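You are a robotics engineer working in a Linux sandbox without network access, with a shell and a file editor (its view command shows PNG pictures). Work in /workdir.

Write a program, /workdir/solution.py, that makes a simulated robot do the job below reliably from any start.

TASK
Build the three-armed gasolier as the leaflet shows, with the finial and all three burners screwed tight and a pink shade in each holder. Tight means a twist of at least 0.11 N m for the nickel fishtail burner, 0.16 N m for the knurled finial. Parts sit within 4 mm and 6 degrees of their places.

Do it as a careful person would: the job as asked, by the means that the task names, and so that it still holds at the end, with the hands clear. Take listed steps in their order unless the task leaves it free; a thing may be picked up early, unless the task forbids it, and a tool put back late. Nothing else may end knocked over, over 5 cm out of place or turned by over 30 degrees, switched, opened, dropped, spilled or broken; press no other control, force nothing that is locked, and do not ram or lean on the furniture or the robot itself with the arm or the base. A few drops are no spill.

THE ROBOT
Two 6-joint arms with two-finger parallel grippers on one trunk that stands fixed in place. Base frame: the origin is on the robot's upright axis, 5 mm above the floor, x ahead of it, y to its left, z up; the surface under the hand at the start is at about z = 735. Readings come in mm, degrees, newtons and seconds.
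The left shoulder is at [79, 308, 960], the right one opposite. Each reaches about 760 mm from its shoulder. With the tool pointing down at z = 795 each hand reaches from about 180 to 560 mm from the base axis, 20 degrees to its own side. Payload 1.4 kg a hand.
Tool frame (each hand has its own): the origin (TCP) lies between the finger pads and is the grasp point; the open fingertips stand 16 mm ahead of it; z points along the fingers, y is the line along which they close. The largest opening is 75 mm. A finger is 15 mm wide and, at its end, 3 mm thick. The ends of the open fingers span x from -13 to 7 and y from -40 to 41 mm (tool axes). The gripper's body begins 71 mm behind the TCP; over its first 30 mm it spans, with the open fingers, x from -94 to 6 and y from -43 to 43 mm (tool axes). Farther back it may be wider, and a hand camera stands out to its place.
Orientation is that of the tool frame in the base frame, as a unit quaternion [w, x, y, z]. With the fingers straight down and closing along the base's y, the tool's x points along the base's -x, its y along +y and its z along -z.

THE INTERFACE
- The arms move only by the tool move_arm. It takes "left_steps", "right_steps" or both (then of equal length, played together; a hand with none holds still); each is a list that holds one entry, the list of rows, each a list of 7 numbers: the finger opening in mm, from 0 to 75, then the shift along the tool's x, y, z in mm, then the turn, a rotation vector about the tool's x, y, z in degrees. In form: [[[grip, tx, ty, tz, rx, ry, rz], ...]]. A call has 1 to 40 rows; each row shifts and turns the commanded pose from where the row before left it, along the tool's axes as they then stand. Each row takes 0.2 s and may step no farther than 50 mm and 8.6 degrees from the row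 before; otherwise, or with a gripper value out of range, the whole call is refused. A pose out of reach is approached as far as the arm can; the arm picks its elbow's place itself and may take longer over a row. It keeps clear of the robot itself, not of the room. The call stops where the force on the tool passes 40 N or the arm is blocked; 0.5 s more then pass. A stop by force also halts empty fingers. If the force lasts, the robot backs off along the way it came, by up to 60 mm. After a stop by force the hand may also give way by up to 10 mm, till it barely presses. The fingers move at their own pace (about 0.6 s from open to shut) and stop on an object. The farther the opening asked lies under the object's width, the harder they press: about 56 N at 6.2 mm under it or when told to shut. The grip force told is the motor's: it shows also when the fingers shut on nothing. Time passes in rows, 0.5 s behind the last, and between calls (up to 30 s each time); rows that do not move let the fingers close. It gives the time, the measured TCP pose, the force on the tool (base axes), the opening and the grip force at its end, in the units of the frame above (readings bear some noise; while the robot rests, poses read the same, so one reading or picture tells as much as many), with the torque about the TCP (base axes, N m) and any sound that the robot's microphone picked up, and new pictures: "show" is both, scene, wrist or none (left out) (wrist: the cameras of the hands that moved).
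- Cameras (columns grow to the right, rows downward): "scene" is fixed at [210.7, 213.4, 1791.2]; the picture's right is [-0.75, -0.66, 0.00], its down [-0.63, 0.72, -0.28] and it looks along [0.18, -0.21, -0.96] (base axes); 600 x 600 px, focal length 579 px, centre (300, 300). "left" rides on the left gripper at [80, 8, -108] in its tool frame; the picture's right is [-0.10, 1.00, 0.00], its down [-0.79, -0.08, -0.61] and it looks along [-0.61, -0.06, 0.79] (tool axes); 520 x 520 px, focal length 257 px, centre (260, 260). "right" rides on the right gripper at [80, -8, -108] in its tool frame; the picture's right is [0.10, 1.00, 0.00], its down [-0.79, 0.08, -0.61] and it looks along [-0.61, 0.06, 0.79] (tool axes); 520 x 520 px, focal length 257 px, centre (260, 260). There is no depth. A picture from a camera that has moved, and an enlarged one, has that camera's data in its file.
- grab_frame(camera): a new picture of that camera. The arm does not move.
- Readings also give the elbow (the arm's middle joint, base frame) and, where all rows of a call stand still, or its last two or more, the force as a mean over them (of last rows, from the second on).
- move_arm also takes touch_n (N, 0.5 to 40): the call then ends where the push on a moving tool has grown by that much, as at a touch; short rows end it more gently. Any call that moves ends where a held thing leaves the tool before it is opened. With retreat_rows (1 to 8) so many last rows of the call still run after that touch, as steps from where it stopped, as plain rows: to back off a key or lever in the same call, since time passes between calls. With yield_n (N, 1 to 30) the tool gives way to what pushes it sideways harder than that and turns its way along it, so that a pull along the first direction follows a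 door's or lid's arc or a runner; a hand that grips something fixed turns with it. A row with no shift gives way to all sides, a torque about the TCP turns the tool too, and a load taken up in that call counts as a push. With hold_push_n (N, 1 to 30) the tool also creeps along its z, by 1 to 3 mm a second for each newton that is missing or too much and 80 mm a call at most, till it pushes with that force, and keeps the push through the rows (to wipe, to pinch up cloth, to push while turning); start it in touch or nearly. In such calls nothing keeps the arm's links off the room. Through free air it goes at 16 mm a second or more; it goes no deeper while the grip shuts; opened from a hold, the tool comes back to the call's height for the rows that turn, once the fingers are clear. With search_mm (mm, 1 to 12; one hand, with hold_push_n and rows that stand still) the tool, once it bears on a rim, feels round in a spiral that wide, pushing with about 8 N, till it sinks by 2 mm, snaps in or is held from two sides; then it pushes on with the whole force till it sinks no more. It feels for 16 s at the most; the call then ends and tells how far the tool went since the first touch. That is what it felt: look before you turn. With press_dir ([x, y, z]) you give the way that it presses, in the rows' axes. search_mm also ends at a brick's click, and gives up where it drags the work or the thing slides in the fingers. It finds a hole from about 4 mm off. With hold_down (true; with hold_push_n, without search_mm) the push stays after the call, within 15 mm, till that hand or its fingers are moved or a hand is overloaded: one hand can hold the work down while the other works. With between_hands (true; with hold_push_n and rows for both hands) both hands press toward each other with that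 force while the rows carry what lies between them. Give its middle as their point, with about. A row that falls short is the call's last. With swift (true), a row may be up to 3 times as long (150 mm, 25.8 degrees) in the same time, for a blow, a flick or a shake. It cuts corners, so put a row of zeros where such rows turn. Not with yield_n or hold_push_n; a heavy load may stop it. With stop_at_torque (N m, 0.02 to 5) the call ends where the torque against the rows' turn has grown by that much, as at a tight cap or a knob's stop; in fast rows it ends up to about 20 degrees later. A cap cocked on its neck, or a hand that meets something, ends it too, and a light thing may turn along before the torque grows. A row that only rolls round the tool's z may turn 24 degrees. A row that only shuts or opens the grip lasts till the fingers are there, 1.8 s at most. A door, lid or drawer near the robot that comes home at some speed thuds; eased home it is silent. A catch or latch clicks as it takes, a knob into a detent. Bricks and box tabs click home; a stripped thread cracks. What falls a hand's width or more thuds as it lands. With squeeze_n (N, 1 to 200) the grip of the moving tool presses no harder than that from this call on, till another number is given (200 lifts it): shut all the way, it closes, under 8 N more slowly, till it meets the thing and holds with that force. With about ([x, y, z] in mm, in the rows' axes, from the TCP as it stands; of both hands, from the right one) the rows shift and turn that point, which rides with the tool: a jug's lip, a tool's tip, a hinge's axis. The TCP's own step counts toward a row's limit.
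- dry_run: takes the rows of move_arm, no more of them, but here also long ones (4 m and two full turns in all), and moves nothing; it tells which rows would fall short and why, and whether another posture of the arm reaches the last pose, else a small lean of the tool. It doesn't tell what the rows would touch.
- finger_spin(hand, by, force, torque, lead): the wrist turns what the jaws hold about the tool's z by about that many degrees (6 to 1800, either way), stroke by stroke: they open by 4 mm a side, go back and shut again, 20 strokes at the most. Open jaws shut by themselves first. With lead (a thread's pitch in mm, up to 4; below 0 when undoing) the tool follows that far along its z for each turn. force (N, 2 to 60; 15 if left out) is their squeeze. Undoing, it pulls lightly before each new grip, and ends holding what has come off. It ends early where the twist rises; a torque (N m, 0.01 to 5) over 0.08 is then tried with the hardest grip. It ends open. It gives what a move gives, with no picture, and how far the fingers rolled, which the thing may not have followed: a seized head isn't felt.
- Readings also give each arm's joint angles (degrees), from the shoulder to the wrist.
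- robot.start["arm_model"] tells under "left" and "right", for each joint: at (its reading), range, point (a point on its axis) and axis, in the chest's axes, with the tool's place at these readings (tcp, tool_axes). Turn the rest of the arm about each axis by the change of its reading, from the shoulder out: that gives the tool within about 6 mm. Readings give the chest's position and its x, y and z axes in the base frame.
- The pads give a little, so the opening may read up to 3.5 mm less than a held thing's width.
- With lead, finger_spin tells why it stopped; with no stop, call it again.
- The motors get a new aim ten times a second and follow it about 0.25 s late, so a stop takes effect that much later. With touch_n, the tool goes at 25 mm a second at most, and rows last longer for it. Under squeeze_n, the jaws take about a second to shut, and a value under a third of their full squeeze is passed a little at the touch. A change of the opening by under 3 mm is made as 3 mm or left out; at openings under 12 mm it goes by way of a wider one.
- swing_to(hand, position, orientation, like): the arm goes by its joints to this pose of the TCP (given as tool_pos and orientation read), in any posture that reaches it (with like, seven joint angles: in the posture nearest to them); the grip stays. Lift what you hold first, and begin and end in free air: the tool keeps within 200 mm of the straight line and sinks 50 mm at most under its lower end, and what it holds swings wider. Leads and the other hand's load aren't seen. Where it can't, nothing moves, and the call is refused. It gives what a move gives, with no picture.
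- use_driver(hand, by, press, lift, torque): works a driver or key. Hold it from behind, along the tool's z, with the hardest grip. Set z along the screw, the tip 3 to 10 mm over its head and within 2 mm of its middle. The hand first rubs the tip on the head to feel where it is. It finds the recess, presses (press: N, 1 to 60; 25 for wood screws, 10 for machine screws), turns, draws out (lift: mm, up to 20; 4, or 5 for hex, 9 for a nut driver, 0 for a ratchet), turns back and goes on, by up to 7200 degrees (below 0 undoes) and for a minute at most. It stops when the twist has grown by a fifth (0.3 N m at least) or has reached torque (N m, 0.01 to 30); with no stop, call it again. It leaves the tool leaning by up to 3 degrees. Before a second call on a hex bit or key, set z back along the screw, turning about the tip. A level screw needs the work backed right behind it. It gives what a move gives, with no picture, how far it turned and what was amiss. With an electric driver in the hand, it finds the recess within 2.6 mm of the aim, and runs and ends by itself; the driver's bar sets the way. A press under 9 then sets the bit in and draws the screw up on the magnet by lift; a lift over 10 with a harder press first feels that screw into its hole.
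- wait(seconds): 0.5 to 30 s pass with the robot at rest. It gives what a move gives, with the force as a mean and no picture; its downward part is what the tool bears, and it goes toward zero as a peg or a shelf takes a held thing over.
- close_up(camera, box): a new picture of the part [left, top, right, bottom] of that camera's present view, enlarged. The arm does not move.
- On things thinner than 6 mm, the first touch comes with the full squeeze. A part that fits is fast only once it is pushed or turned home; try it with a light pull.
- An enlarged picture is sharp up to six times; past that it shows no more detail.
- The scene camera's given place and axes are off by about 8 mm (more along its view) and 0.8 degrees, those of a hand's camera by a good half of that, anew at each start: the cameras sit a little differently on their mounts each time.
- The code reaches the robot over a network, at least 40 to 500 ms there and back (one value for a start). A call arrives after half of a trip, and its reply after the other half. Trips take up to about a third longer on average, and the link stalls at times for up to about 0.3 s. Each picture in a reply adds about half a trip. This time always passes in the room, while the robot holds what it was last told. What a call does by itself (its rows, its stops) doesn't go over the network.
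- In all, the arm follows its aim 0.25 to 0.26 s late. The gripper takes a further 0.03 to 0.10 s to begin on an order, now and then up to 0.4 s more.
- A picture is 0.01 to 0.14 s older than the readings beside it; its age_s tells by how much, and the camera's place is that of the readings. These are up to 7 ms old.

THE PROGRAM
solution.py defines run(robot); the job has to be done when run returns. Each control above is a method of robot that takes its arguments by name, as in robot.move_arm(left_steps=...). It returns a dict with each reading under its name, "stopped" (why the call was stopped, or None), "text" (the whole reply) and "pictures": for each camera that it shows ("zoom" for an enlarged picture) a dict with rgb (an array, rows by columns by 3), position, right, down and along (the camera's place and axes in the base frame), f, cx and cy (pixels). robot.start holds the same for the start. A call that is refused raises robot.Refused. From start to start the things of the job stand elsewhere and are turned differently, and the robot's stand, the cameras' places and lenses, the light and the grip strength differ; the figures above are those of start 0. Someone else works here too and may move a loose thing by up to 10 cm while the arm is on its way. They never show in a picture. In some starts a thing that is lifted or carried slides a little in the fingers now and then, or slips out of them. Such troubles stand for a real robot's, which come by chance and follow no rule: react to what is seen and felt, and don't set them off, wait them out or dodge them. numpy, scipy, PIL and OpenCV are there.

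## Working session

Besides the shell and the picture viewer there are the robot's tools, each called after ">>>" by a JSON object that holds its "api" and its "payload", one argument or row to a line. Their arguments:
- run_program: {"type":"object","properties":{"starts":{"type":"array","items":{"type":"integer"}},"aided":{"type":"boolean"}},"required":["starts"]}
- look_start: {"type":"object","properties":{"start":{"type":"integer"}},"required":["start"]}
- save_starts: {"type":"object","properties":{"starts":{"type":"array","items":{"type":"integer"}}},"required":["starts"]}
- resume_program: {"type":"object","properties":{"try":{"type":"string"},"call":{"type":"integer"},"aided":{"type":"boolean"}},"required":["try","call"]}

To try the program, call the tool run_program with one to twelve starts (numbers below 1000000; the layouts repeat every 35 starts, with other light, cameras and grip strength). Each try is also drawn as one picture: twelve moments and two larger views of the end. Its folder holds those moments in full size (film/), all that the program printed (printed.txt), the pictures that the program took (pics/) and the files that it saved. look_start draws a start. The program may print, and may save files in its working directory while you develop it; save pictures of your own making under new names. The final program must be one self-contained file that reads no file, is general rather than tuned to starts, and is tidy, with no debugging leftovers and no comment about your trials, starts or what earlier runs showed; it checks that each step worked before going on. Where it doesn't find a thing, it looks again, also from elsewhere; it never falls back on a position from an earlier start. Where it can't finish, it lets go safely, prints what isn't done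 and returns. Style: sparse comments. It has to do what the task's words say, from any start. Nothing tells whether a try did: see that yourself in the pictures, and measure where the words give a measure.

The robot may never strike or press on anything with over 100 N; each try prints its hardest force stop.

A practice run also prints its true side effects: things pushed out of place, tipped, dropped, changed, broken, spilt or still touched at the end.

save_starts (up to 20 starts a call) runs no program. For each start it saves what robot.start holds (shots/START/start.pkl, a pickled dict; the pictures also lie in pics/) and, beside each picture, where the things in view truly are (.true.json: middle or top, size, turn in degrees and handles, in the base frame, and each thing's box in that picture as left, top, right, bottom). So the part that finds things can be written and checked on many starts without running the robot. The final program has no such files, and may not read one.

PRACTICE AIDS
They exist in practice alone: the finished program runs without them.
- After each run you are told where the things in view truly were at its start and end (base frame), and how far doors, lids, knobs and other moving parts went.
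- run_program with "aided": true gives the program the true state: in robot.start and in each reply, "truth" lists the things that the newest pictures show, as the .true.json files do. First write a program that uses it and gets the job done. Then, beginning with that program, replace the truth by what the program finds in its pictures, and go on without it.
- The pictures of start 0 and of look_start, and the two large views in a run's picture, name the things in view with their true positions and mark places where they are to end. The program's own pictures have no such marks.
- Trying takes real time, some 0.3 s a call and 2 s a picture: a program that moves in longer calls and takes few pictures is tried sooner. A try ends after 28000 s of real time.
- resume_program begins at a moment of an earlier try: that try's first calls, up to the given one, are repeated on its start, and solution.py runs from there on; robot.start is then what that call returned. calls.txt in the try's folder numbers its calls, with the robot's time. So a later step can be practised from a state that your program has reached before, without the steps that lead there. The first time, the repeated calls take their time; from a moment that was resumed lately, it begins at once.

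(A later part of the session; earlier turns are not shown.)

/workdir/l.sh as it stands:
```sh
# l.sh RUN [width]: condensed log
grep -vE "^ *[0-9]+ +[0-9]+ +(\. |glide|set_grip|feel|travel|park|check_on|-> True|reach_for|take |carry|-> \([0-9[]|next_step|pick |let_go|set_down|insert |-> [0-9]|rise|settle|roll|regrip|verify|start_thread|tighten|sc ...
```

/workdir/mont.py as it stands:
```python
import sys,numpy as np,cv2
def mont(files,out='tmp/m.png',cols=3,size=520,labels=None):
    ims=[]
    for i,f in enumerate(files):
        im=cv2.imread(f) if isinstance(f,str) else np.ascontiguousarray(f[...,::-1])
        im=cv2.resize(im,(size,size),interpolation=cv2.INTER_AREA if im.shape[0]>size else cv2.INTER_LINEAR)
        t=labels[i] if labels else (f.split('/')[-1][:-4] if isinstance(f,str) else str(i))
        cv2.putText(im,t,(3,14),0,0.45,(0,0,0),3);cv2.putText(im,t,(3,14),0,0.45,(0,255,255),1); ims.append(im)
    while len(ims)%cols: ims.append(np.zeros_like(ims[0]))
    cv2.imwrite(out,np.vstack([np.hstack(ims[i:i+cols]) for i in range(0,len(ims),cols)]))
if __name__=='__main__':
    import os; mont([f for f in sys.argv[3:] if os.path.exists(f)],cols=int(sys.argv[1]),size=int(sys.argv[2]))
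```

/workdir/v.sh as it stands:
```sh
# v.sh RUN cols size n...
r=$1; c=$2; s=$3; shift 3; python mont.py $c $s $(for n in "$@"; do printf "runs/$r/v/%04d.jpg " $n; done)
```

```bash
cd /workdir; sh l.sh 024_start0 110 | grep -v " miss " | cut -d' ' -f2,4- | head -230
```

```text
0 wake
0 take_stock
26 prepare
26 stand_site
26 -> [345.4 -40.5 735.3]/0
26 move shade[354 -33 769] (right g(0,57,0.0) [ 355.9 -190.3 744.3]/0 False 9.84)
53 take_stock
69 prepare
69 move shade[ 356 -189 779] (right g(10,57,0.0) [ 353.1 -200.5 744.3]/0 False 9.92)
92 prepare
92 move arm[398 94 761] (left g(0,14,0.0) [357.6 277.7 744.6]/3 False 12.00)
117 -> False
117 take_stock
132 prepare
132 move holder[ 430 -152 752] (right g(10,51,0.0) [ 381 -346.6 744.5]/0 False 9.44)
158 prepare
158 move_stand [345.4 -40.5 735.3]/0
173 stand [11.6 3.1 1.3] [3.5, -1.3, -11.1] <369 -32 804 y-86 t1>
178 move arm[360 276 771] (left g(10,14,0.0) [375 -31 803.1]/0 True 4.46) arm[375 -31 803]
200 peck [ 0.2 -6.3 0.4] [1.8, -2.8, 0.5]
201 home [0.6 0.8 0.1] [-4.8, 5.3, -1.2]
205 SEATED arm [0.4 1.1 2.7] True <423 -27 830 y4 t2>
205 move arm[414 323 770] (left g(20,14,0.0) [343.8 -15.6 803.5]/0 True 4.77) arm[344 -16 804]
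233 peck [ 0.3 -1.7 0.1] [-0.9, 1.8, -0.3]
238 peck [ 1.1 -0.4 0.1] [-0.7, -0.3, -0.2]
245 peck [1.8 0.9 0.1] [-1.4, 0.9, 1.2]
256 peck [ 0.2 -1.3 0.2] [-1.8, 1.4, -0.1]
261 peck [ 0.7 -1 0.1] [-0.2, 0.1, 0.7]
270 peck [ 0.9 -1.5 0 ] [-0.3, -0.2, 0.2]
276 peck [ 0.3 -2.5 0.4] [-1.3, 1.7, -0.5]
285 peck [ 0.4 -0.3 0.3] [0.0, 0.7, -0.7]
294 peck [ 1.3 -0.9 0.2] [-1.1, 0.8, -0.6]
294 TROUBLE the arm does not go on
297 put_aside left arm[318 24 878]
307 TROUBLE the arm is not where it was
307 take_stock
319 move arm[420 129 761] (left g(10,14,0.0) [343.8 -15.9 803.6]/0 True 4.80) arm[344 -16 804]
345 peck [ 1 -4.8 0.3] [1.6, -1.8, -0.2]
346 home [0.7 1.2 0.2] [1.7, -0.8, 1.3]
351 SEATED arm [0.8 1.7 1.4] True <322 22 830 y124 t2>
351 move arm[484 318 770] (left g(0,14,0.0) [346.3 -50.4 803.7]/0 True 4.55) arm[346 -50 804]
383 peck [ 0.2 -2.6 0.1] [-0.8, 1.8, -0.3]
384 home [0.5 1.2 0.2] [-0.6, 1.1, 1.0]
388 SEATED arm [0.3 0.6 2.2] True <331 -90 830 y-116 t2>
388 move cover[537 227 752] (left g(0,58,0.0) [355 -32.4 842.5]/0 True 4.63) cover[355 -32 843]
393 -> False
393 TROUBLE the cover has moved
393 move cover[498 309 752] (left g(10,58,0.0) [355 -32.4 842.5]/0 True 4.59) cover[355 -32 843]
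420 peck [ 0.6 -2.6 0.1] [-0.7, 1.2, 0.3]
421 home [0.5 0.9 0.3] [-5.7, 6.3, -1.7]
424 SEATED cover [0.4 1.2 0.4] True <359 -31 851 y-79 t0>
424 move finial[586 119 747] (left g(-50,24,0.0) [370.1 242.8 744.8]/0 False 11.73) finial[355 -32 857]
452 move finial[370 235 762] (left g(0,24,0.0) [354.9 -31.8 857.4]/0 True 4.66) finial[355 -32 857]
480 peck [ 0.7 -4.2 0.2] [-2.3, 1.7, -1.0]
481 home [0.3 5.8 0.2] [-2.5, 2.5, -1.3]
485 stroke [0.2 5.7 0.1] <359 -32 880 y36 t0>
491 stroke [0.2 5.4 0.4] <359 -32 879 y165 t0>
497 stroke [0.3 5 1.1] <359 -32 879 y-61 t0>
503 stroke [0.2 4.3 0.7] <359 -32 878 y74 t0>
509 stroke [0.2 4.3 0.7] <359 -32 877 y-152 t0>
515 stroke [0.2 4.3 0.7] <359 -32 877 y-17 t0>
519 TROUBLE the finial does not run down its thread
529 SEATED finial [0.1 2.8 0.1] True <359 -32 876 y118 t0>
544 stroke [0.1 1.9 0.5] <359 -32 876 y118 t0>
550 stroke [0.1 1.6 0.4] <359 -32 875 y-108 t0>
556 stroke [0.1 1.6 0.4] <359 -32 875 y28 t0>
562 stroke [0.1 1.6 0.4] <359 -31 874 y-133 t0>
566 STOPPED stopped in row 17 (left hand): the held thing left the tool; the commanded pose is now the m
566 aim_afresh left
567 TROUBLE stopped in row 17 (left hand): the held thing left the tool; the commanded pose is now the m
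571 SEATED finial [0.2 1.2 0.2] True <359 -31 874 y-140 t0>
585 stroke [0.2 0.2 1 ] <359 -31 874 y-140 t0>
591 stroke [0.2 0.2 1 ] <359 -31 874 y-162 t0>
595 twist 0.2 [0 0 0] <359 -31 874 y-168 t0>
597 twist 0.22 [0 0 0] <359 -31 874 y-170 t0>
599 twist 0.25 [0 0 0] <359 -31 874 y-175 t0>
601 twist 0.28 [0 0 0] <358 -30 874 y177 t0>
605 SEATED finial [0.2 0.6 0.5] True <358 -30 874 y177 t0>
605 move holder[ 273 -170 753] (right g(-30,51,0.0) [460.7 -24.3 843.4]/2 True 5.97) holder[461 -24 843]
643 peck [ 0.9 -4 0.2] [3.5, 0.7, 0.5]
644 home [0.9 0.9 0.4] [3.0, 0.7, 0.2]
649 SEATED holder [ 0.4 -0.1 0.8] True <464 -28 852 y-89 t1>
649 move holder[ 381 -347 752] (right g(0,51,0.0) [295.4 55.7 844.2]/2 True 4.16) holder[295 56 844]
686 peck [ 0.7 -2.8 0.1] [2.7, 3.2, 0.8]
687 home [0.5 0.4 0.2] [-1.3, -1.8, -0.1]
692 SEATED holder [0.2 0.4 0.5] True <304 60 852 y106 t1>
692 move holder[ 296 -444 743] (right g(0,51,0.0) [ 297.8 -118.5 845.5]/1 True 4.12) holder[ 298 -118 84
712 TROUBLE the arm is not where it was
716 put_aside right holder[ 311 -128 910]
730 take_stock
746 move holder[409 78 743] (left g(-10,51,0.0) [ 297.6 -118.3 845.5]/1 True 4.33) holder[ 298 -118 846]
746 TROUBLE no clear way for the right hand
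746 move holder[409 78 743] (left g(20,51,0.0) [ 297.6 -118.3 845.5]/1 True 4.43) holder[ 298 -118 846]
746 TROUBLE no clear way for the right hand
746 move holder[409 78 743] (right g(20,51,0.0) [ 297.6 -118.3 845.5]/1 True 4.50) holder[ 298 -118 846]
765 TROUBLE the arm is not where it was
769 put_aside right holder[ 298 -118 914]
781 move holder[387 99 743] (left g(0,51,0.0) [ 297.4 -118.7 845.5]/1 True 4.31) holder[ 297 -119 846]
797 TROUBLE the arm is not where it was
801 put_aside left holder[ 301 -118 933]
811 move holder[384 96 744] (right g(10,51,0.0) [ 297.2 -118.8 845.5]/1 True 4.36) holder[ 297 -119 845]
832 TROUBLE the arm is not where it was
835 put_aside right holder[ 301 -114 923]
849 move holder[385 87 744] (left g(10,51,0.0) [ 296.8 -119.1 845.4]/1 True 4.41) holder[ 297 -119 845]
863 TROUBLE the arm is not where it was
867 put_aside left holder[ 301 -116 931]
877 move holder[382 85 744] (right g(-20,51,0.0) [ 296.8 -119.2 845.4]/1 True 5.56) holder[ 297 -119 845
878 TROUBLE no clear way for the right hand
878 move holder[382 85 744] (left g(40,51,0.0) [ 296.8 -119.2 845.4]/1 True 5.66) holder[ 297 -119 845]
891 TROUBLE the arm is not where it was
895 put_aside left holder[ 298 -115 915]
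905 move holder[382 85 743] (right g(10,51,0.0) [ 296.9 -119.1 845.5]/1 True 5.81) holder[ 297 -119 846]
927 TROUBLE the arm is not where it was
931 put_aside right holder[ 297 -117 916]
945 move holder[387 100 743] (right g(-10,51,0.0) [ 296.6 -119.3 845.5]/1 True 4.64) holder[ 297 -119 84
967 TROUBLE the arm is not where it was
972 put_aside right holder[ 299 -116 917]
984 move holder[387 88 743] (left g(30,51,0.0) [ 296.6 -119.4 845.5]/1 True 4.84) holder[ 297 -119 846]
998 TROUBLE the arm is not where it was
2048 left holder[ 300 -117 924]
2068 holder[381 84 744] (right g(10,51,1.5) [ 301.7 -123.8 846.1]/1 True 5.83) holder[ 302 -124 846]
2137 [ 0.4 -3.7 0.1] [0.0, -0.4, 1.1]
2141 [ 0.5 -0.5 0.1] [-1.6, -2.6, 0.2]
2145 holder [ 0.8 -0.6 0.3] True <306 -123 852 y156 t1>
2145 shade[ 517 -144 779] (right g(0,57,0.0) [ 376.6 -347.4 744.9]/0 False 9.05)
2201 burner[455 -76 745] (right g(60,20,0.0) [373.5 134 735.9]/0 False 15.90) burner[458 -29 848]
2282 out of reach
2292 out of reach
2338 390.888364171
```

```bash
cd /workdir && awk '($1>=700 && $1<=712) || ($1>=505 && $1<=515) || ($1>=725 && $1<=746) || $1>1085' runs/024_start0/log.txt | sed -E 's/ +/ /g' | cut -c1-120 | uniq | head -120; sh v.sh 024_start0 4 330 709 710 711 712 794 795 796 797
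```

```text
 505 1056 set_grip left 0 squeeze_n=22
 506 1057 -> ([355. -31.9 880.7]/0 230.00)
 506 1057 roll left finial[355. -32. 857.] [355. -31.9 880.7]/0 230.00
 507 1065 regrip left finial[355. -32. 857.] 22
 507 1065 set_grip left 36.10
 509 1067 . left x2.4 0.3s sta hol fin- arm cov
 509 1067 stroke [0.2 4.3 0.7] <359 -32 877 y-152 t0>
 509 1067 roll left finial[355. -32. 857.] [355. -31.9 881. ]/0 -229.08 0.30
 510 1075 glide left [355. -31.9 880.7]/0 0.70 rows=6
 511 1077 set_grip left 0 squeeze_n=22
 512 1079 -> ([355. -31.9 880.7]/0 230.00)
 512 1079 roll left finial[355. -32. 857.] [355. -31.9 880.7]/0 230.00
 513 1087 regrip left finial[355. -32. 857.] 22
 513 1087 set_grip left 36.10
 515 1088 . left x2.4 0.3s sta hol fin- arm cov
 515 1088 stroke [0.2 4.3 0.7] <359 -32 877 y-17 t0>
 515 1088 roll left finial[355. -32. 857.] [355. -31.9 881. ]/0 -229.05 0.30
 700 1490 . right x2.2 0.1s hol
 700 1490 glide right [ 296.2 -444.2 756.2]/0 0.65 speed=4 rows=7
 702 1494 . right x2.2 0.1s hol
 702 1494 glide right [ 296.2 -444.2 756.2]/0 0.65 speed=4 rows=7
 704 1497 . right x2.2 0.1s hol
 704 1497 set_grip right 0 squeeze_n=40
 705 1500 rise right
 705 1500 glide right [ 297. -442.2 795.7]/0 0.50 speed=4 rows=1 weight=0.00
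 706 1503 feel right holder[ 295. -441. 779.]
 707 1503 . right x2.2 0.1s hol
 708 1503 . scene x6.0 0.1s hol
 708 1503 insert right holder[ 295. -442. 779.] holder[ 298. -118. 846.]
 708 1503 carry right holder[ 295. -442. 779.] [ 297.8 -118.5 845.5]/1 37.90 holder[ 298. -118. 846.]
 708 1503 travel right [ 297.6 -119. 903.5]/1
 709 1509 feel right holder[ 305. -126. 888.]
 709 1509 -> (0.28 [ 297.6 -119. 865.6]/1 71.00)
 709 1509 check_on right arm[320. -84. 831.] holder[ 305. -126. 888.]
 710 1509 . right x1.2 0.6s sta sha fin hol(7) bur cov
 711 1509 . right x2.5 0.2s sta hol cov
 712 1509 . left x4.2 0.4s sha fin hol arm- cov
 712 1509 TROUBLE the arm is not where it was
 712 1509 recover
 712 1509 free_hand left
 712 1509 free_hand right
 712 1509 set_grip right 0
 725 1540 rise right
 725 1540 glide right [386.2 89.7 798.9]/3 0.50 speed=4 rows=1 weight=0.00
 726 1543 check_on right holder[384. 86. 744.]
 727 1543 . right x1.0 0.5s sta bur hol sha hol
 728 1543 . right x2.5 0.1s hol
 729 1543 . left x6.1 0.3s hol
 730 1543 . scene x6.0 0.2s sta bur hol hol-
 730 1543 -> True
 730 1543 take_stock
 731 1543 . scene x2.6 0.1s
 732 1543 . scene x2.6 0.2s bur hol gone:holder
 733 1543 . scene x2.8 0.1s
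 734 1543 . scene x2.7 0.3s sta bur hol
 735 1543 . scene x2.9 0.3s sta sha sha
 736 1543 . scene x2.8 0.3s sta bur hol bur sha
 737 1543 . scene x3.0 0.3s bur sha sha
 738 1543 . scene x3.1 0.1s
 739 1543 . scene x3.0 0.1s bur
 740 1543 . scene x3.0 0.1s
 741 1543 . left x1.8 0.2s
 742 1543 . left x1.7 0.4s sta bur hol+new
 743 1543 . left x2.8 0.1s
 744 1543 . left x3.4 0.6s hol sha sha hol(2)
 745 1543 . left x2.0 0.9s sta bur hol sha sha sha fin arm- arm cov hol
 746 1543 . right x1.0 0.6s sta hol sha hol
 746 1543 next_step holder[409. 78. 743.] holder[ 298. -118. 846.]
 746 1543 -> (left g(-10,51,0.0) [ 297.6 -118.3 845.5]/1 True 4.33)
 746 1543 move holder[409. 78. 743.] (left g(-10,51,0.0) [ 297.6 -118.3 845.5]/1 True 4.33) holder[ 298. -118. 846.]
 746 1543 pick left holder[409. 78. 743.] g(-10,51,0.0)
 746 1543 take left holder[409. 78. 743.] g(-10,51,0.0) (0.62 [410.1 79.6 756.1]/10 71.00)
 746 1543 reach_for left holder[409. 78. 743.] [410.1 79.6 756.1]/10 71.00
 746 1543 park right
 746 1543 travel right [ 459.5 -343.8 992.3]/58 75
 746 1543 TROUBLE no clear way for the right hand
 746 1543 recover
 746 1543 free_hand left
 746 1543 free_hand right
 746 1543 next_step holder[409. 78. 743.] holder[ 298. -118. 846.]
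 746 1543 -> (left g(20,51,0.0) [ 297.6 -118.3 845.5]/1 True 4.43)
 746 1543 move holder[409. 78. 743.] (left g(20,51,0.0) [ 297.6 -118.3 845.5]/1 True 4.43) holder[ 298. -118. 846.]
 746 1543 pick left holder[409. 78. 743.] g(20,51,0.0)
 746 1543 take left holder[409. 78. 743.] g(20,51,0.0) (0.68 [406.9 80.2 755.7]/20 71.00)
 746 1543 reach_for left holder[409. 78. 743.] [406.9 80.2 755.7]/20 71.00
 746 1543 park right
 746 1543 travel right [ 459.5 -343.8 992.3]/58 75
 746 1543 TROUBLE no clear way for the right hand
 746 1543 recover
 746 1543 free_hand left
 746 1543 free_hand right
 746 1543 next_step holder[409. 78. 743.] holder[ 298. -118. 846.]
 746 1543 -> (right g(20,51,0.0) [ 297.6 -118.3 845.5]/1 True 4.50)
 746 1543 move holder[409. 78. 743.] (right g(20,51,0.0) [ 297.6 -118.3 845.5]/1 True 4.50) holder[ 298. -118. 846.]
 746 1543 pick right holder[409. 78. 743.] g(20,51,0.0)
 746 1543 take right holder[409. 78. 743.] g(20,51,0.0) (0.81 [406.6 79.5 755.7]/20 71.00)
 746 1543 reach_for right holder[409. 78. 743.] [406.6 79.5 755.7]/20 71.00
 746 1543 park left
 746 1543 travel right [406.6 79.5 795.7]/20 71.00
1086 2219 . right x2.2 0.1s bur
1086 2219 glide right [458.8 -82.9 754.2]/30 0.65 speed=4 rows=7
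1088 2222 . right x2.2 0.1s bur
1088 2222 glide right [458.8 -82.9 754.2]/30 0.65 speed=4 rows=7
1090 2225 . right x2.2 0.1s bur(2)
1090 2225 set_grip right 0 squeeze_n=200
1091 2227 rise right
1091 2227 glide right [461.7 -84.2 796.7]/30 0.50 speed=4 rows=1 weight=0.00
1092 2230 feel right burner[454. -77. 776.]
1093 2230 . right x2.2 0.1s bur
1094 2230 . left x6.1 0.7s sta arm hol bur cov
1095 2230 . scene x6.0 0.2s hol fin bur cov
1095 2230 set_down right burner[454. -78. 775.] [373.5 134. 735.9]/0
1095 2230 carry right burner[454. -78. 775.] [373.5 134. 735.9]/0
1095 2230 travel right [363.8 137. 807.4]/52
1096 2239 feel right burner[380. 135. 805.]
1096 2239 -> (2.16 [363.8 137. 767.4]/52 39.70)
1097 2239 . right x1.0 0.6s sta arm hol- sha bur(3)
1098 2239 . right x2.2 0.2s bur
1099 2239 . left x5.2 0.1s sta bur(2)
1099 2239 glide right [363.8 137. 778.9]/52 rows=6
```

View /workdir/tmp/m.png

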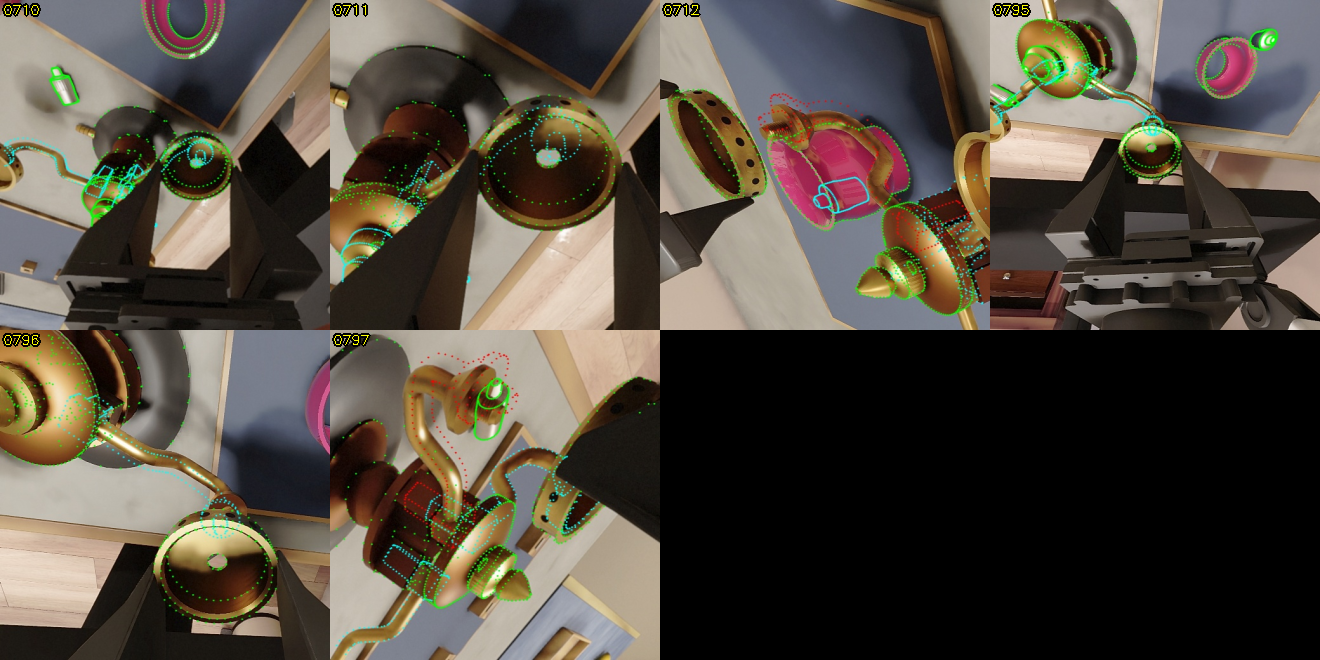

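```bash
cd /workdir && wc -l src/*.py && cat src/head.py src/kin.py
```

```text
   115 src/dev.py
    55 src/dev0.py
    25 src/e1.py
     9 src/e10.py
    25 src/e11.py
    11 src/e12.py
     9 src/e2.py
    16 src/e3.py
    57 src/e4.py
    29 src/e5.py
    28 src/e6.py
    12 src/e7.py
    21 src/e8.py
    24 src/e9.py
     7 src/full.py
    18 src/head.py
   103 src/kin.py
   310 src/motion.py
   122 src/parts.py
    46 src/parts0.py
   199 src/plan.py
   178 src/shapes.py
   237 src/skills.py
   205 src/task.py
   144 src/vision.py
   661 src/weights.py
   642 src/world.py
  3308 total
"""Builds the three-armed gasolier: arms, hub cover, finial, holders, burners, shades."""
import base64
import lzma
import struct
from collections import namedtuple
from contextlib import suppress
from copy import copy
from functools import cached_property, lru_cache

import cv2
import numpy as np
from numpy.lib.stride_tricks import sliding_window_view
from scipy.linalg import block_diag
from scipy.spatial import ConvexHull, cKDTree
from scipy.spatial.distance import cdist
from scipy.spatial.transform import Rotation
from scipy.special import softmax

import numpy as np
from scipy.spatial.transform import Rotation

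HANDS = ('left', 'right')
SIDE = {'left': 1.0, 'right': -1.0}
UP = np.array([0.0, 0.0, 1.0])
Q_LOW = np.array([-148.0, -88.0, 2.0, -88.0, 2.0, -118.0])
Q_HIGH = np.array([148.0, 118.0, 175.0, 88.0, 178.0, 118.0])
UPPER_ARM, FOREARM, WRIST_LINK, FOREARM_BEND = 264.0, 252.25, 74.0, 13.76
WRIST_IN_TOOL = np.array([-44.0, 0.0, -166.3])


def unit(v):
    v = np.asarray(v, float)
    return v / (np.linalg.norm(v, axis=-1, keepdims=True) + 1e-12)


def rot(vec_deg):
    return Rotation.from_rotvec(np.radians(vec_deg)).as_matrix()


def rotvec(R):
    return np.degrees(Rotation.from_matrix(R).as_rotvec())


def pose(R=None, p=(0, 0, 0)):
    T = np.eye(4)
    if R is not None:
        T[:3, :3] = R
    T[:3, 3] = p
    return T


def inv(T):
    return pose(T[:3, :3].T, -T[:3, :3].T @ T[:3, 3])


def apply(T, points):
    points = np.asarray(points, float)
    if T.ndim == 2:
        return points @ T[:3, :3].T + T[:3, 3]
    return points @ T[:, :3, :3].transpose(0, 2, 1) + T[:, None, :3, 3]


def raised(T, by):
    return pose(None, by * UP) @ T


def wrap(a):
    return (a + 180.0) % 360.0 - 180.0


def tool_rotation(heading, pitch=0.0, lean=0.0):
    """Fingers down, body toward heading; pitch swings the fingertips toward heading."""
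    return rot([0, 0, heading]) @ rot([lean, 0, 0]) @ rot([0, -pitch, 0]) @ np.diag([-1.0, 1.0, -1.0])


def arm_frames(hand, q):
    """Joint points, joint axes and the tool's pose, for one set of joint angles or many."""
    s = SIDE[hand]
    q = np.moveaxis(np.radians(q), -1, 0)[..., None]
    out = np.cos(q[0]) * [1, 0, 0] - s * np.sin(q[0]) * [0, 1, 0]
    side = out[..., [1, 0, 2]] * [-1, 1, 0]
    link = lambda angle: out * np.sin(angle) + UP * np.cos(angle)
    base = [60.0, 300.0 * s, 960.0] + 0 * out
    shoulder = base + 20.0 * out
    elbow = shoulder + UPPER_ARM * link(q[1])
    knuckle = elbow + FOREARM * link(q[1] + q[2] - np.radians(FOREARM_BEND))
    down, ahead = link(q[1] + q[2] + q[3]), link(q[1] + q[2] + q[3] - np.pi / 2)
    wrist = knuckle + WRIST_LINK * down
    b, c = s * (q[4] - np.pi / 2), -s * q[5]
    z, y = down * np.cos(b) + side * np.sin(b), side * np.cos(b) - down * np.sin(b)
    T = np.zeros(out.shape[:-1] + (4, 4))
    T[..., :3, :3] = np.stack([y * np.sin(c) - ahead * np.cos(c), y * np.cos(c) + ahead * np.sin(c), z], -1)
    T[..., :3, 3], T[..., 3, 3] = wrist - T[..., :3, :3] @ WRIST_IN_TOOL, 1.0
    points = np.stack([base, shoulder, elbow, knuckle, wrist, wrist], -2)
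    return points, np.stack([0 * out - s * UP, side, side, side, s * ahead, -s * z], -2), T


def joints_for(hand, T, error=0.0):
    """Joint angles (elbow up) for one tool pose or many, and the degrees left to the nearest limit."""
    s = SIDE[hand]
    R, deg = T[..., :3, :3], np.degrees
    w = T[..., :3, 3] + R @ WRIST_IN_TOOL - [60.0, 300.0 * s, 960.0]
    a = np.arctan2(w[..., 1], w[..., 0])
    ca, sa = np.cos(a), np.sin(a)
    outward = R[..., 0, :] * ca[..., None] + R[..., 1, :] * sa[..., None]
    across = R[..., 1, 2] * ca - R[..., 0, 2] * sa
    pitch = np.arctan2(outward[..., 2], R[..., 2, 2]) % (2 * np.pi)
    ahead = R[..., 2, :] * np.sin(pitch)[..., None] - outward * np.cos(pitch)[..., None]
    roll = np.arctan2(ahead[..., 1], -ahead[..., 0])
    radius = np.hypot(w[..., 0], w[..., 1])
    r = radius - 20.0 - WRIST_LINK * np.sin(pitch)
    h = w[..., 2] - WRIST_LINK * np.cos(pitch)
    cos_bend = (r * r + h * h - UPPER_ARM ** 2 - FOREARM ** 2) / (2 * UPPER_ARM * FOREARM)
    bend = np.arccos(np.clip(cos_bend, -1, 1))
    q1 = deg(np.arctan2(r, h) - np.arctan2(FOREARM * np.sin(bend), UPPER_ARM + FOREARM * np.cos(bend)))
    q2 = deg(bend) + FOREARM_BEND
    q = np.stack([-s * deg(a), q1, q2, wrap(deg(pitch) - q1 - q2),
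                  90 + s * deg(np.arcsin(np.clip(across, -1, 1))), -s * deg(roll)], -1)
    margin = np.minimum(q - error - Q_LOW, Q_HIGH - q + error).min(-1)
    margin = np.minimum(margin, np.where(cos_bend < 1, (deg(bend) - 12) / 2, -6 - 100 * (cos_bend - 1)))
    return q, np.minimum(margin, (radius - 60) / 5)
```

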